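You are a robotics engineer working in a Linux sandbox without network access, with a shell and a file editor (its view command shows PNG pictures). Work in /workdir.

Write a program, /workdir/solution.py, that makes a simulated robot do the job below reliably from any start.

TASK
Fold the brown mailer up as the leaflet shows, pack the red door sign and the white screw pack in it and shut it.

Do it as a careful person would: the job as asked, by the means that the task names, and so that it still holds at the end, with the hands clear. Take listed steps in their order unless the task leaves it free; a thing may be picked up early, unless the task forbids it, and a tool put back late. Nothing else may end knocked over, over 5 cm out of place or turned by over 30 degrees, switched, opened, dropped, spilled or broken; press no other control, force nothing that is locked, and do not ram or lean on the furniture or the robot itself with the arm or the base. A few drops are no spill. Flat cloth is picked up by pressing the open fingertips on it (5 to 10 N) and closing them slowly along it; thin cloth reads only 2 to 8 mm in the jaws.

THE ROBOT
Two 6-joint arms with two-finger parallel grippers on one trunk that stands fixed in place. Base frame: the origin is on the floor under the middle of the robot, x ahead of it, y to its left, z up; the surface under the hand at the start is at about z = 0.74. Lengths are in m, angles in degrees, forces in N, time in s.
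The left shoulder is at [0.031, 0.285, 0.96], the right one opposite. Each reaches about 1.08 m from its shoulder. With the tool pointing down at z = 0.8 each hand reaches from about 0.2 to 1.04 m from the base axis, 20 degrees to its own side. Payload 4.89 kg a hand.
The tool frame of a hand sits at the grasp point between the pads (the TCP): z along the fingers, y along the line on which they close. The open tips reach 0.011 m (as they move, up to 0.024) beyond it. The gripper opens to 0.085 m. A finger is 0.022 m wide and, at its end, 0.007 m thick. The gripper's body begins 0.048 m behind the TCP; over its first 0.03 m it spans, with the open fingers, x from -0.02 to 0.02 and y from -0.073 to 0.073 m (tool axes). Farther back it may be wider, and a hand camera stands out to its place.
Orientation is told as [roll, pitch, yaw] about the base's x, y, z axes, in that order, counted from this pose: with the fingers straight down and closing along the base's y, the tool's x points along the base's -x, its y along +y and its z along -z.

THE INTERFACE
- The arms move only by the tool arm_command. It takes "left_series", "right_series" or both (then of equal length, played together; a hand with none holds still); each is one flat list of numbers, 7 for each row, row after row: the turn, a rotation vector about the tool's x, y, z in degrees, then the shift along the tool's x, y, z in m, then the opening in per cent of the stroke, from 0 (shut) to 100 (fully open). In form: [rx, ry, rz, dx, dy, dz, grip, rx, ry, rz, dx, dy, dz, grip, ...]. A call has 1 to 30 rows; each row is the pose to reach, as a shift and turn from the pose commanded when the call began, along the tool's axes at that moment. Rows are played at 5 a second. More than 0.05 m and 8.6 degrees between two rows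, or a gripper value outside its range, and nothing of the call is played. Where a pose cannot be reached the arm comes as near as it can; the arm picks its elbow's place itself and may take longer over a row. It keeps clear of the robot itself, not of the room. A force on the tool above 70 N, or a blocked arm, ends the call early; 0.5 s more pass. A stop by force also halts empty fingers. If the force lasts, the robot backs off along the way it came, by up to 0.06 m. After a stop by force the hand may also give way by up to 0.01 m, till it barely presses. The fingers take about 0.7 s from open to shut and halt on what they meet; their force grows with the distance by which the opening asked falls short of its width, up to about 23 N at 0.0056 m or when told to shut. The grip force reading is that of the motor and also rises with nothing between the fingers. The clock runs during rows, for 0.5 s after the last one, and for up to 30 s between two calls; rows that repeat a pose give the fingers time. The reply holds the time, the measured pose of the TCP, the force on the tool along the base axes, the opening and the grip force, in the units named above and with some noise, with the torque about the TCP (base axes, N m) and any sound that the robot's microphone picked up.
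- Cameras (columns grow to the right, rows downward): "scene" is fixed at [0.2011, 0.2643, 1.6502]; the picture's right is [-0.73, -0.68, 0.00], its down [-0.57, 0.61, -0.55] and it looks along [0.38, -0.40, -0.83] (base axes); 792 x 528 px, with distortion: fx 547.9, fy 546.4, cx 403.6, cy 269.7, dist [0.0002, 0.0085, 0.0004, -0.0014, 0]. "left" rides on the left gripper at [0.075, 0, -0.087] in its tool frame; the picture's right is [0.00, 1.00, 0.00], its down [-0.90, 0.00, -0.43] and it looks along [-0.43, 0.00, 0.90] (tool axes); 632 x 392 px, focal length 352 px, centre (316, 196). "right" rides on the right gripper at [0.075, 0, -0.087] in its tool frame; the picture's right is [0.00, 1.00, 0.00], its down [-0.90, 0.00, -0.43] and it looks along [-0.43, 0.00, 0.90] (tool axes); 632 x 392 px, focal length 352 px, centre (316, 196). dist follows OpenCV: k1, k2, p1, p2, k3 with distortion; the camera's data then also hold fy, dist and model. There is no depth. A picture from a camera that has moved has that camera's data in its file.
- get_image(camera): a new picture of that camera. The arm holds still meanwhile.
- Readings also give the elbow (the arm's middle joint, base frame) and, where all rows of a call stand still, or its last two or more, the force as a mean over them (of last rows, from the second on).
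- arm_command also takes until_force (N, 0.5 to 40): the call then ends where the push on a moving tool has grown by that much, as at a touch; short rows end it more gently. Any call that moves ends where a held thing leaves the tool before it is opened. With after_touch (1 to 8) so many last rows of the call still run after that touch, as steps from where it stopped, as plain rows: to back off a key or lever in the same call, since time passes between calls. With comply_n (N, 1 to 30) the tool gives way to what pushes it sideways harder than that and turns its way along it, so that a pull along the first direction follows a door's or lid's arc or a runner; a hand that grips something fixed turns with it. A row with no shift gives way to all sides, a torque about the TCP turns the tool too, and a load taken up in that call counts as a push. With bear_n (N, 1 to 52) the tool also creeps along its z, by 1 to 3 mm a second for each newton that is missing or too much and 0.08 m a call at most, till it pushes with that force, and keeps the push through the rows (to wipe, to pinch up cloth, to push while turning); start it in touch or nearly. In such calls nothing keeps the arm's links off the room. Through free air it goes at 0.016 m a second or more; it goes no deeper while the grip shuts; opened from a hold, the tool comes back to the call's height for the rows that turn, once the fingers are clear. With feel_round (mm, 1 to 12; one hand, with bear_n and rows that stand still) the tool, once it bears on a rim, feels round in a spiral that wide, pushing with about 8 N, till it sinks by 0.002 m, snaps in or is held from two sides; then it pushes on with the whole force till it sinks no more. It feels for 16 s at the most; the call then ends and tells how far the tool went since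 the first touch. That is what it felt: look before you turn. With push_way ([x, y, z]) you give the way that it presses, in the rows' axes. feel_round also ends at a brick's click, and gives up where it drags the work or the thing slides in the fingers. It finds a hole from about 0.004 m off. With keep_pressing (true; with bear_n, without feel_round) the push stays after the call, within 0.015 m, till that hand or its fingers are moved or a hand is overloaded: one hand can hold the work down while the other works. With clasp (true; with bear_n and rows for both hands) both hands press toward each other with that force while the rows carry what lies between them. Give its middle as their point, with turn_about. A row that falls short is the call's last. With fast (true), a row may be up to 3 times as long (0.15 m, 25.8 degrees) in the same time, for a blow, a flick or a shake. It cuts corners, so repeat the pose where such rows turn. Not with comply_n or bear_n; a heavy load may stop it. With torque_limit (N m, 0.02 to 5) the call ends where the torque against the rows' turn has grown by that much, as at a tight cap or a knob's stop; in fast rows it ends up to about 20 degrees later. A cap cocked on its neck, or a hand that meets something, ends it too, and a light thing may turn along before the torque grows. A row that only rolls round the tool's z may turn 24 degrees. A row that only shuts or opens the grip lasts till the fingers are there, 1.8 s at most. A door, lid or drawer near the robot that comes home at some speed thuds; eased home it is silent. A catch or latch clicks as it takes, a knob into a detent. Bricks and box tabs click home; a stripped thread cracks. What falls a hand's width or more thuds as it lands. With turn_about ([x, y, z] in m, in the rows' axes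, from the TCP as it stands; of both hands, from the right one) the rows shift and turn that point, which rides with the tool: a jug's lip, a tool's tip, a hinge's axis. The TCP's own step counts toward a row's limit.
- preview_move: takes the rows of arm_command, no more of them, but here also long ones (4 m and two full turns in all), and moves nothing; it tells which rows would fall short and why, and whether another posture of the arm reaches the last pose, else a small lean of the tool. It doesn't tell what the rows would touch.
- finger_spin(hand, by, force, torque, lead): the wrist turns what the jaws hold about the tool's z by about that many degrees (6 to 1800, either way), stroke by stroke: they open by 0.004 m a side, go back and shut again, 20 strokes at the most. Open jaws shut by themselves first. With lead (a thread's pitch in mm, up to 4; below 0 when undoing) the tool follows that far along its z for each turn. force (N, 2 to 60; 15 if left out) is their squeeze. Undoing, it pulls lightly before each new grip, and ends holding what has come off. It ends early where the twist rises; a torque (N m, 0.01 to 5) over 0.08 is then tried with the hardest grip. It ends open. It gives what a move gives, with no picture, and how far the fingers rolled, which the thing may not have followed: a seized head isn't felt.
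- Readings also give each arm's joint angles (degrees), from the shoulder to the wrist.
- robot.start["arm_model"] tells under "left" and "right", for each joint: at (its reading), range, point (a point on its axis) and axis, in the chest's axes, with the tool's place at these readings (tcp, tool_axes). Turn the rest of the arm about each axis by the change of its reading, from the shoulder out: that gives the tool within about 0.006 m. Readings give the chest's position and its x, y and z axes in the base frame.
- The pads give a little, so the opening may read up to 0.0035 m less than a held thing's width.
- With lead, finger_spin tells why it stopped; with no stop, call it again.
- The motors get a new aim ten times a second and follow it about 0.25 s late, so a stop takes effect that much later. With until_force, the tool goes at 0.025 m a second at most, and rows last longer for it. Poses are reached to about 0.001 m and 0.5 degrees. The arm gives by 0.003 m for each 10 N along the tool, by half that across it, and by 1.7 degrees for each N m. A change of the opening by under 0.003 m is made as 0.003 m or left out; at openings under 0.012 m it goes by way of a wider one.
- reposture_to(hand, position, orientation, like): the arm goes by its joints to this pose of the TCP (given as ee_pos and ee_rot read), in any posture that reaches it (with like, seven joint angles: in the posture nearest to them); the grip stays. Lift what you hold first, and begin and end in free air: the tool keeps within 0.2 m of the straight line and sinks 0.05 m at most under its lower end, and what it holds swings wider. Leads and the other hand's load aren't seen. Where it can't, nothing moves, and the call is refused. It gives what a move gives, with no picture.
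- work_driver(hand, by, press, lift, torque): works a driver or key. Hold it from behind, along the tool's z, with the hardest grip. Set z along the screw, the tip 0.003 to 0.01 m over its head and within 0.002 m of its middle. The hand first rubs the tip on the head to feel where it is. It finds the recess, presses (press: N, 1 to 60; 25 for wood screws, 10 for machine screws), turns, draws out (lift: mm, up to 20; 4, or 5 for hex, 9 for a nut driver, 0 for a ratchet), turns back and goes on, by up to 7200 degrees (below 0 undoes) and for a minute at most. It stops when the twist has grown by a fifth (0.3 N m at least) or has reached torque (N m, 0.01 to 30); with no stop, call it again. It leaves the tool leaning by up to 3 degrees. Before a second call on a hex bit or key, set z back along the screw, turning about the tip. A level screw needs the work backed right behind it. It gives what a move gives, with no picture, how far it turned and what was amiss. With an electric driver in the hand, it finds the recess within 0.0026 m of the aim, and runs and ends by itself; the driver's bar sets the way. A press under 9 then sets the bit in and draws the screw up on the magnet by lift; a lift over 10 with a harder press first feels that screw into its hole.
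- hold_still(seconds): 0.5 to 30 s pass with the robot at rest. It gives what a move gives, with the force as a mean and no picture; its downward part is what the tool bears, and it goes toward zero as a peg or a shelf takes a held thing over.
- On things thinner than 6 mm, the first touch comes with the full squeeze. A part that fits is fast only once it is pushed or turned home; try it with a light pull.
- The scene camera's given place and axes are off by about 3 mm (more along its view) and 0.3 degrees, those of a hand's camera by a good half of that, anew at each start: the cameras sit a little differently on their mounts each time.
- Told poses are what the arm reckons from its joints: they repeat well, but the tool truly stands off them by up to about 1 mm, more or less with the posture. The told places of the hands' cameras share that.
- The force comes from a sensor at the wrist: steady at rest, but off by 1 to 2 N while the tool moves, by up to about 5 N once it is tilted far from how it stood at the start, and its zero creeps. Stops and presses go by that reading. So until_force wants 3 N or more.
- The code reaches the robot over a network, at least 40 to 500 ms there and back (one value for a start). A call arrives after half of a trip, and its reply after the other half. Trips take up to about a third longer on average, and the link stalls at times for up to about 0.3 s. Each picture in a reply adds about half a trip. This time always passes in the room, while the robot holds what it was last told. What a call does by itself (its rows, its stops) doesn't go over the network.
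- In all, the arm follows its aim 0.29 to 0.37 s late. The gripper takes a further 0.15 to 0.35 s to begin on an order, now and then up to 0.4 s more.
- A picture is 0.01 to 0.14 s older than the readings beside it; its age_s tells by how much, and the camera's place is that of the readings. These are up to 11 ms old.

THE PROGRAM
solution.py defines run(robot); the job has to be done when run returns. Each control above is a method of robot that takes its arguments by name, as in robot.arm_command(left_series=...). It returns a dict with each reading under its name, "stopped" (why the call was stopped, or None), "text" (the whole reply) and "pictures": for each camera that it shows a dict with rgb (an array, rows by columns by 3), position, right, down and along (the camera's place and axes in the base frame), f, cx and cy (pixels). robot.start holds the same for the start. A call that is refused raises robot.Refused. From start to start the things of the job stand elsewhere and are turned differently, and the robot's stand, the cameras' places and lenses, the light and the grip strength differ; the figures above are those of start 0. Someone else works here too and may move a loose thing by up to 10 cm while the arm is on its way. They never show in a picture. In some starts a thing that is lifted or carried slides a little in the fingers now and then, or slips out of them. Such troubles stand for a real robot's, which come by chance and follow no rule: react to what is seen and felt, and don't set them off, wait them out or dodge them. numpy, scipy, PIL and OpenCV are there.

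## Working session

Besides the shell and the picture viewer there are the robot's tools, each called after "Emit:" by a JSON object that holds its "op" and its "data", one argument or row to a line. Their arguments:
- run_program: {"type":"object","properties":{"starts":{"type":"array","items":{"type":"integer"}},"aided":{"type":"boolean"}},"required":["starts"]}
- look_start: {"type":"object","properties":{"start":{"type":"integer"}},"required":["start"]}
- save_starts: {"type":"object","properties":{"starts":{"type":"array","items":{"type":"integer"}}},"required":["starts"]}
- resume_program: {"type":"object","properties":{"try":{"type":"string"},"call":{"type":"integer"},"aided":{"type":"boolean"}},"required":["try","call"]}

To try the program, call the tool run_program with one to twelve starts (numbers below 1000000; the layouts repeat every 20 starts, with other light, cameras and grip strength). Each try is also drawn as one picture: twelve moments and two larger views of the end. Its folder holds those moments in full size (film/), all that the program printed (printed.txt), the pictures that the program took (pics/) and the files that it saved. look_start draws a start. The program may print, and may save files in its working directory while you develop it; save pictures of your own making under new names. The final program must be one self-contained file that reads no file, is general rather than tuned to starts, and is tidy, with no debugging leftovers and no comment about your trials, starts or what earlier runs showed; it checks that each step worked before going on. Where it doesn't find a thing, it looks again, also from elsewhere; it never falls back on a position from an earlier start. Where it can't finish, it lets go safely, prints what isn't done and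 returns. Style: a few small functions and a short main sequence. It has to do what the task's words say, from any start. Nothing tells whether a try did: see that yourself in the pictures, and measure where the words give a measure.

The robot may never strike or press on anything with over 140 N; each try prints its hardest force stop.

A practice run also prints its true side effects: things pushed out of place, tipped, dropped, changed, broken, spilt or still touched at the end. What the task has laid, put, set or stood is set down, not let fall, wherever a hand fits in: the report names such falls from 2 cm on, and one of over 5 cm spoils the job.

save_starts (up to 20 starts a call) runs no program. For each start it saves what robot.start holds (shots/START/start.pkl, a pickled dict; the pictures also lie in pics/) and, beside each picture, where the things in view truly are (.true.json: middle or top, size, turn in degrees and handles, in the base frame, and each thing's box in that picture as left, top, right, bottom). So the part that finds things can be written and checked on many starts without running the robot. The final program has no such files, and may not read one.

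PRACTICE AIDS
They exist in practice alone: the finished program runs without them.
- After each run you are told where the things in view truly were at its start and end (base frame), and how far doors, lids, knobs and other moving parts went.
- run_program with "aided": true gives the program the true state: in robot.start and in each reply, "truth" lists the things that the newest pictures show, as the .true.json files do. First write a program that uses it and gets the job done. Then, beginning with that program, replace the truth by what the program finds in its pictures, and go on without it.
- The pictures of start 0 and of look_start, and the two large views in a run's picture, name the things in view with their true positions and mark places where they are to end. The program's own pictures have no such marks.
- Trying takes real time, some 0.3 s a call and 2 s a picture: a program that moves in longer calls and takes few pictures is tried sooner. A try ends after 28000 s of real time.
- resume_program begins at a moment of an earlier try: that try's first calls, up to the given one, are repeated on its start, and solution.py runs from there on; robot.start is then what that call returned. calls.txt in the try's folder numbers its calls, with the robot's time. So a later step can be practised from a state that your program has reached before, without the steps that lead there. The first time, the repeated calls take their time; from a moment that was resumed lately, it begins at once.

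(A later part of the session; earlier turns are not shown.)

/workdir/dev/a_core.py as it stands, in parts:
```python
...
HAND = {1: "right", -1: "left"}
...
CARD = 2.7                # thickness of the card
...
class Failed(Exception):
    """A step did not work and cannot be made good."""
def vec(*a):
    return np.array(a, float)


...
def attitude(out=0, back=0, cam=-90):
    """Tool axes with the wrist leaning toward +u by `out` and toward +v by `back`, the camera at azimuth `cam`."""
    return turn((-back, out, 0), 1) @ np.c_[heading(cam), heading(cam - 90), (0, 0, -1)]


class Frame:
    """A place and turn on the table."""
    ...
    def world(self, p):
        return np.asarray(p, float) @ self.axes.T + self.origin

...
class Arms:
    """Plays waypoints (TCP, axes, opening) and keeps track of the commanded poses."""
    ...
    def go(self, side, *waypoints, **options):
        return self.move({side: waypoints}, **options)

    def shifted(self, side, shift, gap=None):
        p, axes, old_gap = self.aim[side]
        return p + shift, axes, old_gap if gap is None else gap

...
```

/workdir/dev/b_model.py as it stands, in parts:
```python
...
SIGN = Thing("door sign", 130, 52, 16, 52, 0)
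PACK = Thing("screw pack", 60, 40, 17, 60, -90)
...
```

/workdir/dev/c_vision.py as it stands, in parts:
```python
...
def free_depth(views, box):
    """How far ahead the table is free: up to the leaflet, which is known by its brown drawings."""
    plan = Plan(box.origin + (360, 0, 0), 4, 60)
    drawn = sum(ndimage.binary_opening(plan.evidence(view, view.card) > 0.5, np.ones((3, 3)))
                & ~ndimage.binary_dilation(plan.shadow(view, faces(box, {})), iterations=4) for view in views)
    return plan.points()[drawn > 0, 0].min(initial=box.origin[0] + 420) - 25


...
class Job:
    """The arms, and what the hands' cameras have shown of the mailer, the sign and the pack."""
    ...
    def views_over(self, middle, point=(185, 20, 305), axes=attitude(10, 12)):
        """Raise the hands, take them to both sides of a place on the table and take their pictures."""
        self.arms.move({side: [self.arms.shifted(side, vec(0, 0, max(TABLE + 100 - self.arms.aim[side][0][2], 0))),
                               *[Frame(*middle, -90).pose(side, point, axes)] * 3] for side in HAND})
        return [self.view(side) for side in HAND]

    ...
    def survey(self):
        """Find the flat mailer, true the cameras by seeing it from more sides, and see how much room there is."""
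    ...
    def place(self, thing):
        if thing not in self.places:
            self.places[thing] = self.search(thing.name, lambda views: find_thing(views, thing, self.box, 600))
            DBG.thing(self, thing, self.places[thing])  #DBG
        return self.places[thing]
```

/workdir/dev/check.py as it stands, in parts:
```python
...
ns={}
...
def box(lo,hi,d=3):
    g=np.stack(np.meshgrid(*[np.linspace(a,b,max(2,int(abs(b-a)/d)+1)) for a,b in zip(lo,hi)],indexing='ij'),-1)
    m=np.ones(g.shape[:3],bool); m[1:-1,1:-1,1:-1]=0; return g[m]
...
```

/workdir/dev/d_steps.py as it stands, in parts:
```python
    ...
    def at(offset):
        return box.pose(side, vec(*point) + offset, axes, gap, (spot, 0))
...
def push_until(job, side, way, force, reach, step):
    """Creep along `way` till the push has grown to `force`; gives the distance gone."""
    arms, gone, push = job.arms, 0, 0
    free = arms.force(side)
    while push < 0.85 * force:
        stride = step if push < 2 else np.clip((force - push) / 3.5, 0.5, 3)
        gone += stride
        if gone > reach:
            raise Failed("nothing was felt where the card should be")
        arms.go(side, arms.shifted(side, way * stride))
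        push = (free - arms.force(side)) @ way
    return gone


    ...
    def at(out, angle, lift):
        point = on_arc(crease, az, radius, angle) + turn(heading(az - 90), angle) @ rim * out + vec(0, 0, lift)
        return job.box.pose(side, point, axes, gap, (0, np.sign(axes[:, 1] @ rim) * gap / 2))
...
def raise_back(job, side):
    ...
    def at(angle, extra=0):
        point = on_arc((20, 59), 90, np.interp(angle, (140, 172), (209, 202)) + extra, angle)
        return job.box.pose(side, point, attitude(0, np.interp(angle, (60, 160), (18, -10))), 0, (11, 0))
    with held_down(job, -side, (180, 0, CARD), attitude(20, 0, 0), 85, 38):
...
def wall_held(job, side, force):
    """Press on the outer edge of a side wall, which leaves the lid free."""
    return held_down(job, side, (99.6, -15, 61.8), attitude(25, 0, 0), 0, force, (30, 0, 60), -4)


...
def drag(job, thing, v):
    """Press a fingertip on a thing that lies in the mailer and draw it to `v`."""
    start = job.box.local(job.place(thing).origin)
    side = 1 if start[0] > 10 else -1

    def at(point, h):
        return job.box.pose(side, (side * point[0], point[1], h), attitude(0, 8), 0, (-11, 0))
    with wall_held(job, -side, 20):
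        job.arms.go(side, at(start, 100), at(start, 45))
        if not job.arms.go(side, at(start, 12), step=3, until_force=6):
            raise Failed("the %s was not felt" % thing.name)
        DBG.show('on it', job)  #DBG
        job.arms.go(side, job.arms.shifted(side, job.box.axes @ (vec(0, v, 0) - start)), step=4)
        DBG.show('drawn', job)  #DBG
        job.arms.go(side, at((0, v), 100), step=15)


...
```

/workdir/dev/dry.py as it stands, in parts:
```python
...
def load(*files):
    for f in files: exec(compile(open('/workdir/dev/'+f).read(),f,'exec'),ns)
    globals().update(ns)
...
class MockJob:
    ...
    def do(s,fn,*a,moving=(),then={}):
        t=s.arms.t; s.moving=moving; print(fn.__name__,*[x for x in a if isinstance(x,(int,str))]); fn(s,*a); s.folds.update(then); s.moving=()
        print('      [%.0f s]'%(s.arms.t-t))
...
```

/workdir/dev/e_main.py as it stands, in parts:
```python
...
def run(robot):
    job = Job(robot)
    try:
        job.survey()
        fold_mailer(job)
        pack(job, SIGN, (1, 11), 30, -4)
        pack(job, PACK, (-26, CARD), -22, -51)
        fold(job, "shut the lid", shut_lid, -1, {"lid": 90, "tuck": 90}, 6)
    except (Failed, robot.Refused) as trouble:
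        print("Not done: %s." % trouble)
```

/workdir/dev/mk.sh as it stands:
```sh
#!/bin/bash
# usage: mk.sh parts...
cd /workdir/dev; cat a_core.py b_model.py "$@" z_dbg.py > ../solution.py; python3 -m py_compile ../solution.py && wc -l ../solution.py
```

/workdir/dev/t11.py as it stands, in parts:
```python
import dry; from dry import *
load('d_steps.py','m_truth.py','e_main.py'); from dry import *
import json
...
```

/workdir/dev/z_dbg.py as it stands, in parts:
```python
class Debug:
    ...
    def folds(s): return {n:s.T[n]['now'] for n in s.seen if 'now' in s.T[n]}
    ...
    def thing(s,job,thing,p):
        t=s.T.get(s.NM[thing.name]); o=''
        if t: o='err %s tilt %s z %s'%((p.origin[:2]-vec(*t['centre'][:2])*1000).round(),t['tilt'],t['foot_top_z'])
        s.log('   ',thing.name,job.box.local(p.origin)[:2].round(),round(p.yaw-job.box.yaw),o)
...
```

```bash
cd /workdir/dev; python3 - <<'E'
s=open('d_steps.py').read()
s=s.replace('''attitude(0, 8), 0, (-11, 0))
    with wall_held(job, -side, 20):
        job.arms.go(side, at(start, 100), at(start, 45))
        if not job.arms.go(side, at(start, 12), step=3, until_force=6):
            raise Failed("the %s was not felt" % thing.name)
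''','''attitude(0, -6), 0, (11, 0))
    with wall_held(job, -side, 20):
        job.arms.go(side, at(start, 100), *[at(start, 38)] * 2)
        push_until(job, side, vec(0, 0, -1), 8, 28, 3)
''')
s=s.replace('nothing was felt where the card should be','nothing was felt where it should be')
open('d_steps.py','w').write(s)
E
cat > t12.py <<'E'
import dry; from dry import *
load('c_vision.py','d_steps.py','e_main.py'); from dry import *
for k in ('picture','held','thing','looked','extra'): setattr(type(ns['DBG']),k,lambda *a:None)
ns['push_until']=lambda job,side,way,force,reach,step:(job.arms.go(side,job.arms.shifted(side,way*(d:=(21 if reach>20 else 2) if way[2]<-.5 else 4))),d)[1]
ns['find_thing']=lambda *a:None
MockJob.view=lambda s,side:None; MockJob.views_over=Job.views_over; MockJob.place=lambda s,t:s.places[t]
def park(J): J.views_over(J.box.origin)
def D(fn,*a,**k): J.do(fn,*a,**k); park(J)
what=sys.argv[1]; x,y=map(float,sys.argv[2:4]); J=MockJob(x,y); sd=1 if y<0 else -1
J.arms.quiet=True; park(J); J.arms.quiet=False
if what=='back':
    J.views_over(J.box.origin,(150, 60, 340), attitude(8, 0, 0)); J.views_over(J.box.origin,(170,30,190),attitude(10,0,-45)); park(J)
    for X in (520,420,620):
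        for u in (380,185): J.views_over((X,0,740),(u,20,305))
    park(J)
    D(lift_tuck,sd,moving=('tuck',),then={'tuck':30})
    D(raise_back,sd,moving=('tuck','lid','back','left wing','right wing'),then={'back':81,'lid':10})
else:
    J.folds={'back':78,'lid':10,'tuck':27}; J.arms.quiet=what=='pack'
    D(raise_front,sd,moving=('front',),then={'front':85})
    for s in (1,-1): D(fold_ears,s,moving=(HAND[s]+' front ear',HAND[s]+' back ear'),then={HAND[s]+' front ear':87,HAND[s]+' back ear':87})
    for s in (1,-1): D(roll_side,s,moving=[HAND[s]+n for n in(' outer',' top',' inner',' front ear',' back ear')],then={HAND[s]+n:90 for n in(' outer',' top',' inner')})
    J.folds.update(back=89,front=89,lid=7)
    for s in (1,-1): D(fold_wing,s,moving=(HAND[s]+' wing',),then={HAND[s]+' wing':95})
    D(fold_tuck,-1,moving=('tuck','lid'),then={'tuck':58,'lid':-24}); J.arms.quiet=False
    J.places={SIGN:Frame(502,y+350,740,66),PACK:Frame(503,y-300,740,-127)}
    for t,(v,h) in ((SIGN,(1,11)),(PACK,(-26,CARD))): D(carry,t,Frame(*J.box.world((0,v,h)),J.box.yaw),((-70-v,86-h),(0,82-h)))
    for t,p,v in ((SIGN,(0,1,0),30),(SIGN,(20,-28,0),30),(PACK,(-50,-37,0),-22),(PACK,(50,-37,0),-22)):
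        J.places[t]=Frame(*J.box.world(p),-90); D(drag,t,v)
    D(shut_lid,-1,moving=('tuck','lid','left wing','right wing'),then={'lid':90,'tuck':90})
E
(python3 t12.py back 400 -20 > /tmp/b.txt 2>&1 &) ; python3 t12.py rest 510 -20 2>&1 | grep -v '\[.* s\]' | cut -c1-250; grep -v '\[.* s\]' /tmp/b.txt | cut -c1-250
```

```text
raise_front 1
Traceback (most recent call last):
  File "/workdir/dev/t12.py", line 20, in <module>
    D(raise_front,sd,moving=('front',),then={'front':85})
    ~^^^^^^^^^^^^^^^^^^^^^^^^^^^^^^^^^^^^^^^^^^^^^^^^^^^^
  File "/workdir/dev/t12.py", line 8, in D
    def D(fn,*a,**k): J.do(fn,*a,**k); park(J)
                      ~~~~^^^^^^^^^^^
  File "/workdir/dev/dry.py", line 55, in do
    t=s.arms.t; s.moving=moving; print(fn.__name__,*[x for x in a if isinstance(x,(int,str))]); fn(s,*a); s.folds.update(then); s.moving=()
                                                                                                ~~^^^^^^
  File "d_steps.py", line 96, in raise_front
    kink(job, side, (43, -59), -90, 58.6, -90, 57, 12.5)
    ~~~~^^^^^^^^^^^^^^^^^^^^^^^^^^^^^^^^^^^^^^^^^^^^^^^^
  File "d_steps.py", line 61, in kink
    arms.go(side, *[at(out, a, floor) for a in np.linspace(angle, goal, 4)[1:]])
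    ~~~~~~~^^^^^^^^^^^^^^^^^^^^^^^^^^^^^^^^^^^^^^^^^^^^^^^^^^^^^^^^^^^^^^^^^^^^^
  File "<string>", line 142, in go
  File "/workdir/dev/dry.py", line 26, in move
    rows=s.rows(paths,step); n=len(rows[next(iter(rows))]); s.t+=n*.2+.8*(1+(n-1)//30); J=s.job; f=J.box
  File "<string>", line 103, in rows
ValueError: cannot convert float NaN to integer
```

```bash
cd /workdir/dev; sed -i "s/^MockJob.view=/MockArms.force=lambda s,side:vec(0,0,0); src=open('d_steps.py').read().replace('felt = (free','felt = push + 2 + 0 * (free').replace('< force \/ 2','< -1'); keep=ns['push_until']; exec(compile(src,'d_steps.py','exec'),ns); ns['push_until']=keep; globals().update(ns)\nMockJob.view=/" t12.py; (python3 t12.py back 400 -20 > /tmp/b.txt 2>&1 &) ; python3 t12.py rest 510 -20 2>&1 | grep -v '\[.* s\]' | cut -c1-250; grep -v '\[.* s\]' /tmp/b.txt | cut -c1-250
```

```text
raise_front 1
fold_ears 1
fold_ears -1
roll_side 1
   held_down:20<__enter__:141 l:front/link 3@2/6
   held_down:25<__exit__:148 l:front/link 3@0/7
roll_side -1
   held_down:20<__enter__:141 r:front/link 3@2/6
   held_down:25<__exit__:148 r:front/link 3@0/7
fold_wing 1
fold_wing -1
fold_tuck -1
   held_down:20<__enter__:141 r:right outer/pad 0@2/5; r:right top/pad 0@2/5; r:right inner/pad 0@3/5; r:right outer/holder 0@4/5; r:right top/holder 1@3/5; r:right front ear/pad 2@4/5; r:right front ear/holder 3@4/5
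   held_down:25<__exit__:148 r:right outer/pad 0@0/6; r:right outer/holder 3@0/6; r:right top/pad 0@0/6; r:right top/holder 2@0/6; r:right inner/pad 0@0/6
carry
   carry:245<do:55 l:front/link 3@0/4; l:back/link 3@0/4; l:lid/link 1@0/4
   carry:246<do:55 l:lid/link 6@0/10
carry
drag 30
   held_down:20<__enter__:141 r:right outer/pad 0@2/4; r:right top/pad 0@2/4; r:right inner/pad 0@3/4; r:right outer/holder 1@3/4; r:right top/holder 1@3/4; r:right front ear/pad 5@3/4
   drag:260<do:55 l:back/link 2@7/8; l:lid/link 3@7/8
   drag:262<do:55 l:tuck/backbox 0@4/6
   held_down:25<__exit__:148 r:right outer/pad 0@0/6; r:right outer/holder 3@0/6; r:right top/pad 0@0/6; r:right top/holder 2@0/6; r:right inner/pad 0@0/6
drag 30
   held_down:20<__enter__:141 l:left outer/pad 0@2/4; l:left top/pad 0@2/4; l:left inner/pad 0@3/4; l:left outer/holder 1@3/4; l:left top/holder 1@3/4; l:left front ear/pad 5@3/4
   drag:260<do:55 r:back/link 2@15/16; r:lid/link 3@15/16
   drag:262<do:55 r:tuck/backbox 0@4/6
   held_down:25<__exit__:148 l:left outer/pad 0@0/6; l:left outer/holder 3@0/6; l:left top/pad 0@0/6; l:left top/holder 2@0/6; l:left inner/pad 0@0/6
drag -22
   held_down:20<__enter__:141 r:right outer/pad 0@2/4; r:right top/pad 0@2/4; r:right inner/pad 0@3/4; r:right outer/holder 1@3/4; r:right top/holder 1@3/4; r:right front ear/pad 5@3/4
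   held_down:25<__exit__:148 r:right outer/pad 0@0/6; r:right outer/holder 3@0/6; r:right top/pad 0@0/6; r:right top/holder 2@0/6; r:right inner/pad 0@0/6
drag -22
   held_down:20<__enter__:141 l:left outer/pad 0@2/4; l:left top/pad 0@2/4; l:left inner/pad 0@3/4; l:left outer/holder 1@3/4; l:left top/holder 1@3/4; l:left front ear/pad 5@3/4
   held_down:25<__exit__:148 l:left outer/pad 0@0/6; l:left outer/holder 3@0/6; l:left top/pad 0@0/6; l:left top/holder 2@0/6; l:left inner/pad 0@0/6
shut_lid -1
   held_down:20<__enter__:141 r:right outer/pad 0@2/6; r:right top/pad 0@2/6; r:right inner/pad 0@3/6; r:right outer/holder 0@4/6; r:right top/holder 1@3/6; r:right front ear/pad 0@5/6; r:right front ear/holder 1@5/6
   shut_lid:284<do:55 l:front/pad 6@0/11
   held_down:25<__exit__:148 r:right outer/pad 0@0/6; r:right outer/holder 3@0/6; r:right top/pad 0@0/6; r:right top/holder 2@0/6; r:right inner/pad 0@0/6
lift_tuck 1
raise_back 1
   sweep:70<raise_back:115 BODY -10@55/56
```

```bash
cd /workdir/dev; grep -n "sweep(job, side, \[at(a) for a in (1, 10" -A1 ../runs/041_start7/solution.py; grep -n "(60, 160)" ../runs/041_start7/solution.py; python3 - <<'E'
s=open('d_steps.py').read()
s=s.replace('np.interp(angle, (60, 160), (18, -10))','np.interp(angle, (60, 160), (18, 0))')
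s=s.replace('attitude(0, -6), 0, (11, 0))','attitude(0, -12), 0, (11, 0))')
s=s.replace('job.arms.go(side, at((0, v), 100), step=15)','job.arms.go(side, at((0, v - 4), 30), at((0, -10), 100), step=15)')
open('d_steps.py','w').write(s)
s=open('e_main.py').read()
s=s.replace('(1, 11), 30, -4','(1, 11), 28, -4')
open('e_main.py','w').write(s)
E
sed -i 's/,30)/,28)/g' t12.py;  (python3 t12.py back 365 -20 > /tmp/b.txt 2>&1 &) ; python3 t12.py pack 510 -20 2>&1 | grep -v '\[.* s\]' | grep -v held_down| cut -c1-250; grep -v '\[.* s\]' /tmp/b.txt | cut -c1-250
```

```text
310:        sweep(job, side, [at(a) for a in (1, 10, 20, 30, 42, 55, 70, 85, 100, 112, 124, 136, 148, 153, 160)],
311-              [at(a) for a in (148, 136, 124, 112, 100, 85, 70)], 14)
307:        return job.box.pose(side, point, attitude(0, np.interp(angle, (60, 160), (18, -10))), 0, (11, 0))
raise_front 1
fold_ears 1
fold_ears -1
roll_side 1
roll_side -1
fold_wing 1
fold_wing -1
fold_tuck -1
carry
   carry:245<do:55 l:front/link 3@0/4; l:back/link 3@0/4; l:lid/link 1@0/4
   carry:246<do:55 l:lid/link 6@0/10
carry
drag 28
drag 28
drag -22
   <lambda>:4<drag:258 l:front/link 4@0/1
   drag:260<do:55 l:front/link 5@0/14
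drag -22
   <lambda>:4<drag:258 r:front/link 4@0/1
   drag:260<do:55 r:front/link 5@0/14
shut_lid -1
   shut_lid:284<do:55 l:front/pad 6@0/11
lift_tuck 1
raise_back 1
```

```bash
cd /workdir/dev; ./mk.sh c_vision.py d_steps.py e_main.py; mkdir -p /tmp/w; cat > t13.py <<'E'
import os,pickle,glob,sys,numpy as np
os.chdir('/tmp/w'); sys.path.insert(0,'/workdir'); import solution as S
for r in sorted(glob.glob('/workdir/runs/041*')):
    ld=lambda n:pickle.load(open(f'{r}/look_{n:02d}.pkl','rb'))
    seq=[ld(n) for n in (1,2,2,1)]; pics=[(L['pics'][s],L) for L in seq for s in (1,-1)]
    class R:
        start=pickle.load(open('/workdir/shots/0/start.pkl','rb')); start['left_width']=start['right_width']=0
        def get_image(s,camera): p,L=pics.pop(0); return {'pictures':{camera:p},'truth':list(L['T'].values())}
    S.Arms.move=lambda *a,**k:None
    J=S.Job(R()); J.survey(); J.place(S.SIGN); J.place(S.PACK)
print(open('log.txt').read()); os.remove('log.txt')
E
python3 t13.py
```

```text
905 ../solution.py
1:look t0 | d[-1.1,1.3] -0.1 
   box [545.6 -53.8] -126.5 
2:look t0 | d[-1.1,1.3] -0.1 
   box [545.6 -53.8] -126.5 
2:calibrated depth 899 t0 | d[-0.1,-1.0] 0.0 
   box [548.  -54.3] -126.6 
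    door sign [-244. -138.] 101 err [ 1. -0.] tilt 0 z [0.74, 0.756]
    screw pack [201. 231.] 201 err [0. 2.] tilt 0 z [0.74, 0.757]
3:look t0 | d[-3.2,0.5] -0.3 
   box [538.2  -9.4] -139.1 
4:look t0 | d[-3.2,0.5] -0.3 
   box [538.2  -9.4] -139.1 
4:calibrated depth 871 t0 | d[-0.8,0.9] -0.2 
   box [539.9  -7.5] -139.3 
    door sign [-199. -216.] 96 err [-1.  1.] tilt 0 z [0.74, 0.756]
    screw pack [210. 280.] 237 err [-1.  3.] tilt 0 z [0.74, 0.757]
5:look t0 | d[-1.9,0.5] 0.1 
   box [447.4  32.4] -32.4 
6:look t0 | d[-1.8,0.5] 0.1 
   box [447.4  32.4] -32.4 
6:calibrated depth 798 t0 | d[-0.2,-0.8] 0.0 
   box [446.8  34.4] -32.3 
    door sign [-161.  324.] 38 err [ 1. -1.] tilt 0 z [0.74, 0.756]
    screw pack [ 228. -173.] 143 err [-0.  2.] tilt 0 z [0.74, 0.757]
7:look t0 | d[-1.9,1.3] 0.2 
   box [ 380.3 -106.4] -100.4 
8:look t0 | d[-1.9,1.3] 0.2 
   box [ 380.3 -106.3] -100.4 
8:calibrated depth 732 t0 | d[-0.4,0.9] 0.2 
   box [ 381.  -104.9] -100.4 
    door sign [-380.    2.] 125 err [ 1. -1.] tilt 0 z [0.74, 0.756]
    screw pack [286. 123.] 213 err [-1.  1.] tilt 0 z [0.74, 0.757]
9:look t0 | d[-0.6,-1.8] -0.1 
   box [ 492.  -183.1] -72.6 
10:look t0 | d[-0.6,-1.7] -0.2 
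   box [ 492.  -183.1] -72.6 
10:calibrated depth 754 t0 | d[0.9,-1.0] -0.0 
   box [ 490.9 -181.9] -72.7 
    door sign [-347.  110.] 143 err [-0.  0.] tilt 0 z [0.74, 0.756]
    screw pack [280. -55.] 133 err [-0.  2.] tilt 0 z [0.74, 0.757]
11:look t0 | d[1.8,1.4] 0.0 
   box [392.3  -5.9] -128.3 
12:look t0 | d[1.8,1.4] 0.0 
   box [392.3  -5.9] -128.3 
12:calibrated depth 708 t0 | d[0.9,-0.4] -0.1 
   box [393.2  -7.7] -128.1 
    door sign [-302. -145.] 50 err [-1.  2.] tilt 0 z [0.74, 0.756]
    screw pack [204. 213.] 181 err [1. 1.] tilt 0 z [0.74, 0.757]
```

```bash
cd /workdir/dev; sed -i 's/+ 420) - 25/+ 420) - 30/' c_vision.py; ./mk.sh c_vision.py d_steps.py e_main.py
```

```text
905 ../solution.py
```

Emit:
{"op": "run_program", "data": {
  "starts": [0,1,4,5,8,13],
  "aided": true
}}

```text
start 0: the program ran to its end; ended at 549 s after 256 calls; force stops 0; side effects: none; picture: runs/042_start0/film.png
truly, at the start (base frame, m): brown mailer middle [0.547, -0.054, 0.741], turned -127.0 degrees; red door sign middle [0.582, 0.224, 0.748], turned 154.0 degrees; brown mailer inside top [0.551, -0.056, 0.743], turned -127.0 degrees; white screw pack middle [0.614, -0.355, 0.748], turned -103.0 degrees; brown mailer right lid wing middle [0.624, -0.246, 0.741], turned to 0.0 degrees (shut 90.0, open 0.0); brown mailer right back ear middle [0.545, -0.203, 0.741], turned to 0.0 degrees (shut 90.0, open 0.0); brown mailer lid middle [0.688, -0.158, 0.741], turned to -0.0 degrees (shut 90.0, open 0.0); brown mailer back wall middle [0.618, -0.106, 0.741], turned to -0.0 degrees (shut 90.0, open 0.0); brown mailer right outer wall middle [0.471, -0.156, 0.741], turned to -0.0 degrees (shut 90.0, open 0.0); brown mailer right wall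 top middle [0.451, -0.183, 0.741], turned to 0.0 degrees (shut 90.0, open 0.0); brown mailer tuck flap middle [0.755, -0.208, 0.741], turned to -0.0 degrees (shut 90.0, open 0.0); brown mailer right inner wall middle [0.432, -0.209, 0.741], turned to 0.0 degrees (shut 90.0, open 0.0); brown mailer left inner wall middle [0.662, 0.102, 0.741], turned to 0.0 degrees (shut 90.0, open 0.0); brown mailer left wall top middle [0.643, 0.076, 0.741], turned to 0.0 degrees (shut 90.0, open 0.0); brown mailer left front ear middle [0.549, 0.096, 0.741], turned to -0.0 degrees (shut 90.0, open 0.0); brown mailer left outer wall middle [0.624, 0.049, 0.741], turned to -0.0 degrees (shut 90.0, open 0.0)
truly, at the end (base frame, m): brown mailer middle [0.592, -0.137, 0.741], turned -58.0 degrees; red door sign middle [0.582, 0.224, 0.748], turned 154.0 degrees; brown mailer inside top [0.595, -0.135, 0.743], turned -58.0 degrees; white screw pack middle [0.614, -0.429, 0.748], turned 0.0 degrees; brown mailer tuck flap middle [0.606, -0.129, 0.933], turned to 19.5 degrees (shut 90.0, open 0.0); brown mailer left lid wing middle [0.573, -0.021, 0.857], turned to 0.1 degrees (shut 90.0, open 0.0); brown mailer right lid wing middle [0.689, -0.205, 0.857], turned to -0.3 degrees (shut 90.0, open 0.0); brown mailer right wall top middle [0.643, -0.218, 0.801], turned to 87.2 degrees (shut 90.0, open 0.0); brown mailer lid middle [0.631, -0.113, 0.856], turned to 17.4 degrees (shut 90.0, open 0.0); brown mailer right front ear middle [0.614, -0.236, 0.771], turned to 89.5 degrees (shut 90.0, open 0.0); brown mailer left inner wall middle [0.512, -0.009, 0.78], turned to 92.7 degrees (shut 90.0, open 0.0); brown mailer right outer wall middle [0.644, -0.221, 0.771], turned to 89.5 degrees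 (shut 90.0, open 0.0); brown mailer right inner wall middle [0.641, -0.215, 0.772], turned to 92.0 degrees (shut 90.0, open 0.0); brown mailer left back ear middle [0.57, -0.038, 0.771], turned to 87.3 degrees (shut 90.0, open 0.0); brown mailer front wall middle [0.541, -0.169, 0.771], turned to 87.7 degrees (shut 90.0, open 0.0); brown mailer left wall top middle [0.507, -0.002, 0.752], turned to 11.6 degrees (shut 90.0, open 0.0)
truly, parts that move: brown mailer right lid wing turns from 90 (shut) to 0 (open) degrees: 0 at the start, -0.4 to 0.1 on the way, -0.3 at the end; brown mailer right back ear turns from 90 (shut) to 0 (open) degrees: 0 at the start, -1.2 to 142.6 on the way, 89.5 at the end; brown mailer lid turns from 90 (shut) to 0 (open) degrees: -0 at the start, -0 to 42.5 on the way, 17.4 at the end; brown mailer back wall turns from 90 (shut) to 0 (open) degrees: -0 at the start, -0 to 138 on the way, 87.8 at the end; brown mailer right outer wall turns from 90 (shut) to 0 (open) degrees: -0 at the start, -0.1 to 90.5 on the way, 89.5 at the end; brown mailer right wall top turns from 90 (shut) to 0 (open) degrees: 0 at the start, -1.3 to 89.4 on the way, 87.2 at the end; brown mailer tuck flap turns from 90 (shut) to 0 (open) degrees: -0 at the start, -0 to 50.1 on the way, 19.5 at the end; brown mailer right inner wall turns from 90 (shut) to 0 (open) degrees: 0 at the start, 0 to 123.4 on the way, 92 at the end
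lock the left wall: the tabs did not click into their slots
lock the left wall: nothing was felt where it should be
lock the left wall: nothing was felt where it should be
Not done: could not lock the left wall.

start 1: the program ran to its end; ended at 506 s after 235 calls; force stops 0; side effects: none; picture: runs/042_start1/film.png
truly, at the start (base frame, m): brown mailer middle [0.466, -0.037, 0.741], turned -136.0 degrees; red door sign middle [0.542, 0.272, 0.748], turned -4.0 degrees; brown mailer inside top [0.469, -0.04, 0.743], turned -136.0 degrees; white screw pack middle [0.502, -0.352, 0.748], turned -97.0 degrees; brown mailer tuck flap middle [0.645, -0.224, 0.741], turned to -0.0 degrees (shut 90.0, open 0.0); mailer leaflet middle [0.879, -0.185, 0.873], turned -72.0 degrees; brown mailer left front ear middle [0.493, 0.11, 0.741], turned to -0.0 degrees (shut 90.0, open 0.0); brown mailer left inner wall middle [0.606, 0.097, 0.741], turned to 0.0 degrees (shut 90.0, open 0.0); brown mailer left wall top middle [0.582, 0.074, 0.741], turned to 0.0 degrees (shut 90.0, open 0.0); brown mailer right lid wing middle [0.51, -0.24, 0.741], turned to 0.0 degrees (shut 90.0, open 0.0); brown mailer left outer wall middle [0.559, 0.052, 0.741], turned to -0.0 degrees (shut 90.0, open 0.0); brown mailer lid middle [0.588, -0.164, 0.741], turned to -0.0 degrees (shut 90.0, open 0.0); brown mailer left back ear middle [0.614, -0.016, 0.741], turned to 0.0 degrees (shut 90.0, open 0.0); brown mailer front wall middle [0.405, 0.027, 0.741], turned to 0.0 degrees (shut 90.0, open 0.0); brown mailer left lid wing middle [0.667, -0.089, 0.741], turned to 0.0 degrees (shut 90.0, open 0.0); brown mailer back wall middle [0.528, -0.101, 0.741], turned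 to -0.0 degrees (shut 90.0, open 0.0)
truly, at the end (base frame, m): brown mailer middle [0.586, -0.092, 0.741], turned -60.0 degrees; red door sign middle [0.542, 0.272, 0.748], turned -4.0 degrees; brown mailer inside top [0.59, -0.09, 0.743], turned -60.0 degrees; white screw pack middle [0.502, -0.352, 0.748], turned -97.0 degrees; brown mailer tuck flap middle [0.601, -0.083, 0.932], turned to 20.9 degrees (shut 90.0, open 0.0); brown mailer left lid wing middle [0.571, 0.025, 0.857], turned to 1.1 degrees (shut 90.0, open 0.0); brown mailer right lid wing middle [0.681, -0.162, 0.857], turned to 0.1 degrees (shut 90.0, open 0.0); brown mailer right wall top middle [0.634, -0.174, 0.801], turned to 87.3 degrees (shut 90.0, open 0.0); brown mailer lid middle [0.626, -0.068, 0.856], turned to 16.7 degrees (shut 90.0, open 0.0); brown mailer right front ear middle [0.605, -0.191, 0.771], turned to 89.5 degrees (shut 90.0, open 0.0); brown mailer left inner wall middle [0.509, 0.04, 0.779], turned to 92.8 degrees (shut 90.0, open 0.0); brown mailer right outer wall middle [0.636, -0.177, 0.771], turned to 89.5 degrees (shut 90.0, open 0.0); brown mailer left back ear middle [0.567, 0.009, 0.771], turned to 86.2 degrees (shut 90.0, open 0.0); brown mailer front wall middle [0.534, -0.122, 0.771], turned to 87.6 degrees (shut 90.0, open 0.0); brown mailer left wall top middle [0.506, 0.047, 0.751], turned to 9.9 degrees (shut 90.0, open 0.0); brown mailer left front ear middle [0.508, -0.025, 0.771], turned to 86.3 degrees (shut 90.0, open 0.0)
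truly, parts that move: brown mailer tuck flap turns from 90 (shut) to 0 (open) degrees: -0 at the start, -0 to 52.6 on the way, 20.9 at the end; brown mailer left front ear turns from 90 (shut) to 0 (open) degrees: -0 at the start, -27.9 to 148.8 on the way, 86.3 at the end; brown mailer left inner wall turns from 90 (shut) to 0 (open) degrees: 0 at the start, 0 to 154.8 on the way, 92.8 at the end; brown mailer left wall top turns from 90 (shut) to 0 (open) degrees: 0 at the start, -1.3 to 22.1 on the way, 9.9 at the end; brown mailer right lid wing turns from 90 (shut) to 0 (open) degrees: 0 at the start, 0 to 0.2 on the way, 0.1 at the end; brown mailer left outer wall turns from 90 (shut) to 0 (open) degrees: -0 at the start, -0.1 to 11.5 on the way, 8.4 at the end; brown mailer lid turns from 90 (shut) to 0 (open) degrees: -0 at the start, -0 to 40.8 on the way, 16.7 at the end; brown mailer left back ear turns from 90 (shut) to 0 (open) degrees: 0 at the start, -5.1 to 147.5 on the way, 86.2 at the end
lock the left wall: the tabs did not click into their slots
lock the left wall: nothing was felt where it should be
lock the left wall: nothing was felt where it should be
Not done: could not lock the left wall.

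start 4: the program ran to its end; ended at 514 s after 236 calls; force stops 0; side effects: none; picture: runs/042_start4/film.png
truly, at the start (base frame, m): brown mailer middle [0.56, 0.063, 0.741], turned -64.0 degrees; red door sign middle [0.586, 0.369, 0.748], turned 134.0 degrees; brown mailer inside top [0.563, 0.065, 0.743], turned -64.0 degrees; white screw pack middle [0.591, -0.281, 0.748], turned -63.0 degrees; brown mailer left lid wing middle [0.672, 0.238, 0.741], turned to 0.0 degrees (shut 90.0, open 0.0); brown mailer left back ear middle [0.586, 0.21, 0.741], turned to 0.0 degrees (shut 90.0, open 0.0); brown mailer left inner wall middle [0.476, 0.237, 0.741], turned to 0.0 degrees (shut 90.0, open 0.0); brown mailer left wall top middle [0.49, 0.208, 0.741], turned to 0.0 degrees (shut 90.0, open 0.0); brown mailer left outer wall middle [0.505, 0.179, 0.741], turned to -0.0 degrees (shut 90.0, open 0.0); brown mailer lid middle [0.718, 0.139, 0.741], turned to -0.0 degrees (shut 90.0, open 0.0); brown mailer right inner wall middle [0.643, -0.111, 0.741], turned to 0.0 degrees (shut 90.0, open 0.0); brown mailer tuck flap middle [0.793, 0.175, 0.741], turned to -0.0 degrees (shut 90.0, open 0.0); brown mailer right front ear middle [0.534, -0.084, 0.741], turned to -0.0 degrees (shut 90.0, open 0.0); brown mailer right wall top middle [0.629, -0.082, 0.741], turned to 0.0 degrees (shut 90.0, open 0.0); brown mailer back wall middle [0.64, 0.102, 0.741], turned to -0.0 degrees (shut 90.0, open 0.0); brown mailer right outer wall middle [0.615, -0.052, 0.741], turned to -0.0 degrees (shut 90.0, open 0.0)
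truly, at the end (base frame, m): brown mailer middle [0.615, -0.036, 0.741], turned -51.0 degrees; red door sign middle [0.586, 0.369, 0.748], turned 134.0 degrees; brown mailer inside top [0.618, -0.034, 0.743], turned -51.0 degrees; white screw pack middle [0.591, -0.281, 0.748], turned -63.0 degrees; brown mailer tuck flap middle [0.627, -0.026, 0.932], turned to 20.8 degrees (shut 90.0, open 0.0); brown mailer left lid wing middle [0.582, 0.077, 0.857], turned to -0.9 degrees (shut 90.0, open 0.0); brown mailer right lid wing middle [0.714, -0.094, 0.855], turned to 16.4 degrees (shut 90.0, open 0.0); brown mailer lid middle [0.651, -0.007, 0.856], turned to 17.0 degrees (shut 90.0, open 0.0); brown mailer right wall top middle [0.675, -0.11, 0.801], turned to 78.2 degrees (shut 90.0, open 0.0); brown mailer right inner wall middle [0.673, -0.107, 0.773], turned to 101.0 degrees (shut 90.0, open 0.0); brown mailer right outer wall middle [0.678, -0.112, 0.771], turned to 89.6 degrees (shut 90.0, open 0.0); brown mailer left inner wall middle [0.518, 0.081, 0.778], turned to 92.7 degrees (shut 90.0, open 0.0); brown mailer left back ear middle [0.578, 0.062, 0.771], turned to 79.5 degrees (shut 90.0, open 0.0); brown mailer front wall middle [0.568, -0.075, 0.771], turned to 87.7 degrees (shut 90.0, open 0.0); brown mailer left wall top middle [0.513, 0.087, 0.75], turned to 12.5 degrees (shut 90.0, open 0.0); brown mailer left front ear middle [0.526, 0.018, 0.771], turned to 82.2 degrees (shut 90.0, open 0.0)
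truly, parts that move: brown mailer left lid wing turns from 90 (shut) to 0 (open) degrees: 0 at the start, -0.9 to 0.1 on the way, -0.9 at the end; brown mailer left back ear turns from 90 (shut) to 0 (open) degrees: 0 at the start, -1.3 to 146.8 on the way, 79.5 at the end; brown mailer left inner wall turns from 90 (shut) to 0 (open) degrees: 0 at the start, 0 to 154.8 on the way, 92.7 at the end; brown mailer left wall top turns from 90 (shut) to 0 (open) degrees: 0 at the start, -1.1 to 26 on the way, 12.5 at the end; brown mailer left outer wall turns from 90 (shut) to 0 (open) degrees: -0 at the start, -0.1 to 12.2 on the way, 7.4 at the end; brown mailer lid turns from 90 (shut) to 0 (open) degrees: -0 at the start, -0 to 41.7 on the way, 17 at the end; brown mailer right inner wall turns from 90 (shut) to 0 (open) degrees: 0 at the start, 0 to 124.4 on the way, 101 at the end; brown mailer tuck flap turns from 90 (shut) to 0 (open) degrees: -0 at the start, -0 to 52.4 on the way, 20.8 at the end
lock the left wall: the tabs did not click into their slots
lock the left wall: nothing was felt where it should be
lock the left wall: nothing was felt where it should be
Not done: could not lock the left wall.

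start 5: the program ran to its end; ended at 501 s after 230 calls; force stops 2, the hardest at 70 N; side effects: none; picture: runs/042_start5/film.png
truly, at the start (base frame, m): brown mailer middle [0.555, -0.154, 0.741], turned -67.0 degrees; red door sign middle [0.582, 0.217, 0.748], turned -175.0 degrees; brown mailer inside top [0.559, -0.153, 0.743], turned -67.0 degrees; white screw pack middle [0.609, -0.422, 0.748], turned -75.0 degrees; brown mailer right inner wall middle [0.63, -0.332, 0.741], turned to 0.0 degrees (shut 90.0, open 0.0); brown mailer right wall top middle [0.618, -0.302, 0.741], turned to 0.0 degrees (shut 90.0, open 0.0); brown mailer left inner wall middle [0.48, 0.024, 0.741], turned to 0.0 degrees (shut 90.0, open 0.0); brown mailer right front ear middle [0.522, -0.3, 0.741], turned to -0.0 degrees (shut 90.0, open 0.0); brown mailer left back ear middle [0.589, -0.009, 0.741], turned to 0.0 degrees (shut 90.0, open 0.0); brown mailer left wall top middle [0.493, -0.006, 0.741], turned to 0.0 degrees (shut 90.0, open 0.0); brown mailer right outer wall middle [0.605, -0.272, 0.741], turned to -0.0 degrees (shut 90.0, open 0.0); brown mailer left outer wall middle [0.505, -0.036, 0.741], turned to -0.0 degrees (shut 90.0, open 0.0); brown mailer left lid wing middle [0.676, 0.015, 0.741], turned to 0.0 degrees (shut 90.0, open 0.0); brown mailer left front ear middle [0.428, -0.076, 0.741], turned to -0.0 degrees (shut 90.0, open 0.0); orange t-shirt middle [0.747, -0.74, 0.775], its own corners (two of the hem, then the upper outer ends) [[0.667, -0.735, 0.742], [0.742, -0.717, 0.741], [0.764, -0.838, 0.741], [0.687, -0.667, 0.743]], the middle of its top edge [0.839, -0.792, 0.742], 17% lying open; brown mailer right back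 ear middle [0.683, -0.232, 0.741], turned to 0.0 degrees (shut 90.0, open 0.0)
truly, at the end (base frame, m): brown mailer middle [0.595, -0.149, 0.741], turned -64.0 degrees; red door sign middle [0.582, 0.217, 0.748], turned -175.0 degrees; brown mailer inside top [0.598, -0.147, 0.743], turned -64.0 degrees; white screw pack middle [0.609, -0.422, 0.748], turned -75.0 degrees; brown mailer tuck flap middle [0.609, -0.141, 0.932], turned to 22.5 degrees (shut 90.0, open 0.0); brown mailer left lid wing middle [0.588, -0.031, 0.857], turned to -0.3 degrees (shut 90.0, open 0.0); brown mailer right lid wing middle [0.684, -0.226, 0.857], turned to -0.2 degrees (shut 90.0, open 0.0); brown mailer right wall top middle [0.637, -0.234, 0.801], turned to 81.1 degrees (shut 90.0, open 0.0); brown mailer lid middle [0.637, -0.128, 0.856], turned to 16.7 degrees (shut 90.0, open 0.0); brown mailer right front ear middle [0.606, -0.249, 0.771], turned to 89.5 degrees (shut 90.0, open 0.0); brown mailer right outer wall middle [0.638, -0.237, 0.771], turned to 89.6 degrees (shut 90.0, open 0.0); brown mailer right inner wall middle [0.635, -0.231, 0.773], turned to 98.1 degrees (shut 90.0, open 0.0); brown mailer left back ear middle [0.582, -0.046, 0.771], turned to 84.1 degrees (shut 90.0, open 0.0); brown mailer left inner wall middle [0.512, 0.019, 0.767], turned to 27.0 degrees (shut 90.0, open 0.0); brown mailer left wall top middle [0.524, -0.005, 0.75], turned to -0.8 degrees (shut 90.0, open 0.0); brown mailer front wall middle [0.541, -0.175, 0.771], turned to 87.6 degrees (shut 90.0, open 0.0)
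truly, parts that move: brown mailer right inner wall turns from 90 (shut) to 0 (open) degrees: 0 at the start, 0 to 123.3 on the way, 98.1 at the end; brown mailer right wall top turns from 90 (shut) to 0 (open) degrees: 0 at the start, -1.1 to 83.3 on the way, 81.1 at the end; brown mailer left inner wall turns from 90 (shut) to 0 (open) degrees: 0 at the start, 0 to 67.4 on the way, 27 at the end; brown mailer right front ear turns from 90 (shut) to 0 (open) degrees: -0 at the start, -25.9 to 151.5 on the way, 89.5 at the end; brown mailer left back ear turns from 90 (shut) to 0 (open) degrees: 0 at the start, -5.2 to 142.9 on the way, 84.1 at the end; brown mailer left wall top turns from 90 (shut) to 0 (open) degrees: 0 at the start, -1.2 to 14.5 on the way, -0.8 at the end; brown mailer right outer wall turns from 90 (shut) to 0 (open) degrees: -0 at the start, -0.1 to 90.7 on the way, 89.6 at the end; brown mailer left outer wall turns from 90 (shut) to 0 (open) degrees: -0 at the start, -0.1 to 22 on the way, 7.4 at the end
lock the right wall: a move was stopped: stopped in row 3 (left hand): the force on the tool passed its limit at 70 N (the readings are from after the stop); the commanded pose is now the measured one
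lock the left wall: a move was stopped: stopped in row 26 (right hand): the force on the tool passed its limit at 70 N (the readings are from after the stop); the commanded pose is now the measured one
lock the left wall: nothing was felt where it should be
lock the left wall: nothing was felt where it should be
Not done: could not lock the left wall.

start 8: the program ran to its end; ended at 410 s after 176 calls; force stops 3, the hardest at 91 N; side effects: none; picture: runs/042_start8/film.png
truly, at the start (base frame, m): brown mailer middle [0.446, -0.136, 0.741], turned -68.0 degrees; red door sign middle [0.429, 0.245, 0.748], turned 18.0 degrees; brown mailer inside top [0.449, -0.134, 0.743], turned -68.0 degrees; white screw pack middle [0.438, -0.395, 0.748], turned -105.0 degrees; brown mailer left lid wing middle [0.569, 0.031, 0.741], turned to 0.0 degrees (shut 90.0, open 0.0); brown mailer left back ear middle [0.481, 0.009, 0.741], turned to 0.0 degrees (shut 90.0, open 0.0); brown mailer lid middle [0.608, -0.07, 0.741], turned to -0.0 degrees (shut 90.0, open 0.0); brown mailer right inner wall middle [0.518, -0.315, 0.741], turned to 0.0 degrees (shut 90.0, open 0.0); brown mailer left wall top middle [0.385, 0.013, 0.741], turned to 0.0 degrees (shut 90.0, open 0.0); brown mailer left inner wall middle [0.373, 0.043, 0.741], turned to 0.0 degrees (shut 90.0, open 0.0); brown mailer tuck flap middle [0.686, -0.039, 0.741], turned to -0.0 degrees (shut 90.0, open 0.0); brown mailer left outer wall middle [0.398, -0.017, 0.741], turned to -0.0 degrees (shut 90.0, open 0.0); brown mailer back wall middle [0.528, -0.102, 0.741], turned to -0.0 degrees (shut 90.0, open 0.0); brown mailer right wall top middle [0.506, -0.285, 0.741], turned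 to 0.0 degrees (shut 90.0, open 0.0); brown mailer right outer wall middle [0.494, -0.254, 0.741], turned to -0.0 degrees (shut 90.0, open 0.0); brown mailer right front ear middle [0.41, -0.281, 0.741], turned to -0.0 degrees (shut 90.0, open 0.0)
truly, at the end (base frame, m): brown mailer middle [0.471, -0.387, 0.822], turned -50.0 degrees; red door sign middle [0.429, 0.245, 0.748], turned 18.0 degrees; brown mailer inside top [0.471, -0.386, 0.818], turned -50.0 degrees; white screw pack middle [0.436, -0.394, 0.748], turned -103.0 degrees; brown mailer front wall middle [0.503, -0.36, 0.875], turned to 86.5 degrees (shut 90.0, open 0.0); brown mailer right front ear middle [0.559, -0.434, 0.849], turned to 93.2 degrees (shut 90.0, open 0.0); brown mailer right outer wall middle [0.564, -0.461, 0.817], turned to 52.2 degrees (shut 90.0, open 0.0); brown mailer right wall top middle [0.596, -0.459, 0.811], turned to 10.9 degrees (shut 90.0, open 0.0); brown mailer right inner wall middle [0.591, -0.43, 0.808], turned to 91.7 degrees (shut 90.0, open 0.0); brown mailer right back ear middle [0.549, -0.444, 0.78], turned to 92.1 degrees (shut 90.0, open 0.0); brown mailer left front ear middle [0.437, -0.291, 0.849], turned to 90.4 degrees (shut 90.0, open 0.0); brown mailer right lid wing middle [0.619, -0.404, 0.743], turned to 0.0 degrees (shut 90.0, open 0.0); brown mailer back wall middle [0.483, -0.377, 0.755], turned to 84.1 degrees (shut 90.0, open 0.0); brown mailer lid middle [0.547, -0.322, 0.744], turned to 16.4 degrees (shut 90.0, open 0.0); brown mailer left outer wall middle [0.388, -0.289, 0.822], turned to 0.3 degrees (shut 90.0, open 0.0); brown mailer tuck flap middle [0.609, -0.269, 0.751], turned to 23.6 degrees (shut 90.0, open 0.0)
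truly, parts that move: brown mailer left lid wing turns from 90 (shut) to 0 (open) degrees: 0 at the start, 0 to 21.6 on the way, 10.7 at the end; brown mailer left back ear turns from 90 (shut) to 0 (open) degrees: 0 at the start, -5.2 to 140.3 on the way, 82 at the end; brown mailer lid turns from 90 (shut) to 0 (open) degrees: -0 at the start, -0 to 40.5 on the way, 16.4 at the end; brown mailer right inner wall turns from 90 (shut) to 0 (open) degrees: 0 at the start, 0 to 154.4 on the way, 91.7 at the end; brown mailer left wall top turns from 90 (shut) to 0 (open) degrees: 0 at the start, -10.8 to 1.2 on the way, -9 at the end; brown mailer left inner wall turns from 90 (shut) to 0 (open) degrees: 0 at the start, -42.5 to 1.4 on the way, -37.4 at the end; brown mailer tuck flap turns from 90 (shut) to 0 (open) degrees: -0 at the start, -0 to 52.8 on the way, 23.6 at the end; brown mailer left outer wall turns from 90 (shut) to 0 (open) degrees: -0 at the start, -6.4 to 4.8 on the way, 0.3 at the end
lock the right wall: a move was stopped: stopped in row 4 (left hand): the force on the tool passed its limit at 70 N (the readings are from after the stop); the commanded pose is now the measured one
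lock the right wall: a move was stopped: stopped in row 5 (right hand): the force on the tool passed its limit at 78 N (the readings are from after the stop); the commanded pose is now the measured one
lock the right wall: a move was stopped: stopped in row 16 (left hand): the force on the tool passed its limit at 91 N (the readings are from after the stop); the commanded pose is now the measured one
Not done: could not lock the right wall.

start 13: the program ran to its end; ended at 542 s after 239 calls; force stops 0; side effects: none; picture: runs/042_start13/film.png
truly, at the start (base frame, m): brown mailer middle [0.388, -0.05, 0.741], turned -49.0 degrees; red door sign middle [0.448, 0.252, 0.748], turned 172.0 degrees; brown mailer inside top [0.391, -0.048, 0.743], turned -49.0 degrees; white screw pack middle [0.492, -0.394, 0.748], turned -89.0 degrees; brown mailer tuck flap middle [0.584, 0.118, 0.741], turned to -0.0 degrees (shut 90.0, open 0.0); brown mailer lid middle [0.521, 0.064, 0.741], turned to -0.0 degrees (shut 90.0, open 0.0); brown mailer left lid wing middle [0.451, 0.147, 0.741], turned to 0.0 degrees (shut 90.0, open 0.0); brown mailer right lid wing middle [0.593, -0.018, 0.741], turned to 0.0 degrees (shut 90.0, open 0.0); brown mailer right inner wall middle [0.514, -0.197, 0.741], turned to 0.0 degrees (shut 90.0, open 0.0); brown mailer back wall middle [0.455, 0.007, 0.741], turned to -0.0 degrees (shut 90.0, open 0.0); brown mailer right wall top middle [0.493, -0.172, 0.741], turned to 0.0 degrees (shut 90.0, open 0.0); brown mailer left back ear middle [0.375, 0.098, 0.741], turned to 0.0 degrees (shut 90.0, open 0.0); brown mailer right outer wall middle [0.471, -0.147, 0.741], turned to -0.0 degrees (shut 90.0, open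 0.0); brown mailer right front ear middle [0.401, -0.199, 0.741], turned to -0.0 degrees (shut 90.0, open 0.0); brown mailer right back ear middle [0.533, -0.085, 0.741], turned to 0.0 degrees (shut 90.0, open 0.0); brown mailer left outer wall middle [0.305, 0.047, 0.741], turned to -0.0 degrees (shut 90.0, open 0.0)
truly, at the end (base frame, m): brown mailer middle [0.586, -0.117, 0.741], turned -59.0 degrees; red door sign middle [0.448, 0.252, 0.748], turned 172.0 degrees; brown mailer inside top [0.59, -0.115, 0.743], turned -59.0 degrees; white screw pack middle [0.492, -0.394, 0.748], turned -89.0 degrees; brown mailer tuck flap middle [0.601, -0.108, 0.933], turned to 20.6 degrees (shut 90.0, open 0.0); brown mailer left lid wing middle [0.57, 0.0, 0.857], turned to 0.5 degrees (shut 90.0, open 0.0); brown mailer right lid wing middle [0.681, -0.187, 0.857], turned to 0.8 degrees (shut 90.0, open 0.0); brown mailer right wall top middle [0.635, -0.199, 0.801], turned to 88.5 degrees (shut 90.0, open 0.0); brown mailer lid middle [0.626, -0.093, 0.856], turned to 16.8 degrees (shut 90.0, open 0.0); brown mailer right front ear middle [0.606, -0.216, 0.771], turned to 89.5 degrees (shut 90.0, open 0.0); brown mailer left inner wall middle [0.507, 0.014, 0.779], turned to 92.7 degrees (shut 90.0, open 0.0); brown mailer right outer wall middle [0.637, -0.202, 0.771], turned to 89.5 degrees (shut 90.0, open 0.0); brown mailer right inner wall middle [0.633, -0.195, 0.772], turned to 90.8 degrees (shut 90.0, open 0.0); brown mailer left back ear middle [0.566, -0.017, 0.771], turned to 86.3 degrees (shut 90.0, open 0.0); brown mailer front wall middle [0.534, -0.148, 0.771], turned to 87.6 degrees (shut 90.0, open 0.0); brown mailer left wall top middle [0.504,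 0.02, 0.75], turned to 10.3 degrees (shut 90.0, open 0.0)
truly, parts that move: brown mailer tuck flap turns from 90 (shut) to 0 (open) degrees: -0 at the start, -0 to 52.4 on the way, 20.6 at the end; brown mailer lid turns from 90 (shut) to 0 (open) degrees: -0 at the start, -0 to 41.3 on the way, 16.8 at the end; brown mailer left lid wing turns from 90 (shut) to 0 (open) degrees: 0 at the start, 0 to 0.7 on the way, 0.5 at the end; brown mailer right lid wing turns from 90 (shut) to 0 (open) degrees: 0 at the start, 0 to 1.1 on the way, 0.8 at the end; brown mailer right inner wall turns from 90 (shut) to 0 (open) degrees: 0 at the start, 0 to 124.9 on the way, 90.8 at the end; brown mailer back wall turns from 90 (shut) to 0 (open) degrees: -0 at the start, -0 to 138 on the way, 87.9 at the end; brown mailer right wall top turns from 90 (shut) to 0 (open) degrees: 0 at the start, -1.1 to 89.6 on the way, 88.5 at the end; brown mailer left back ear turns from 90 (shut) to 0 (open) degrees: 0 at the start, -4.9 to 147.1 on the way, 86.3 at the end
lock the left wall: the tabs did not click into their slots
lock the left wall: nothing was felt where it should be
lock the left wall: nothing was felt where it should be
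Not done: could not lock the left wall.
```

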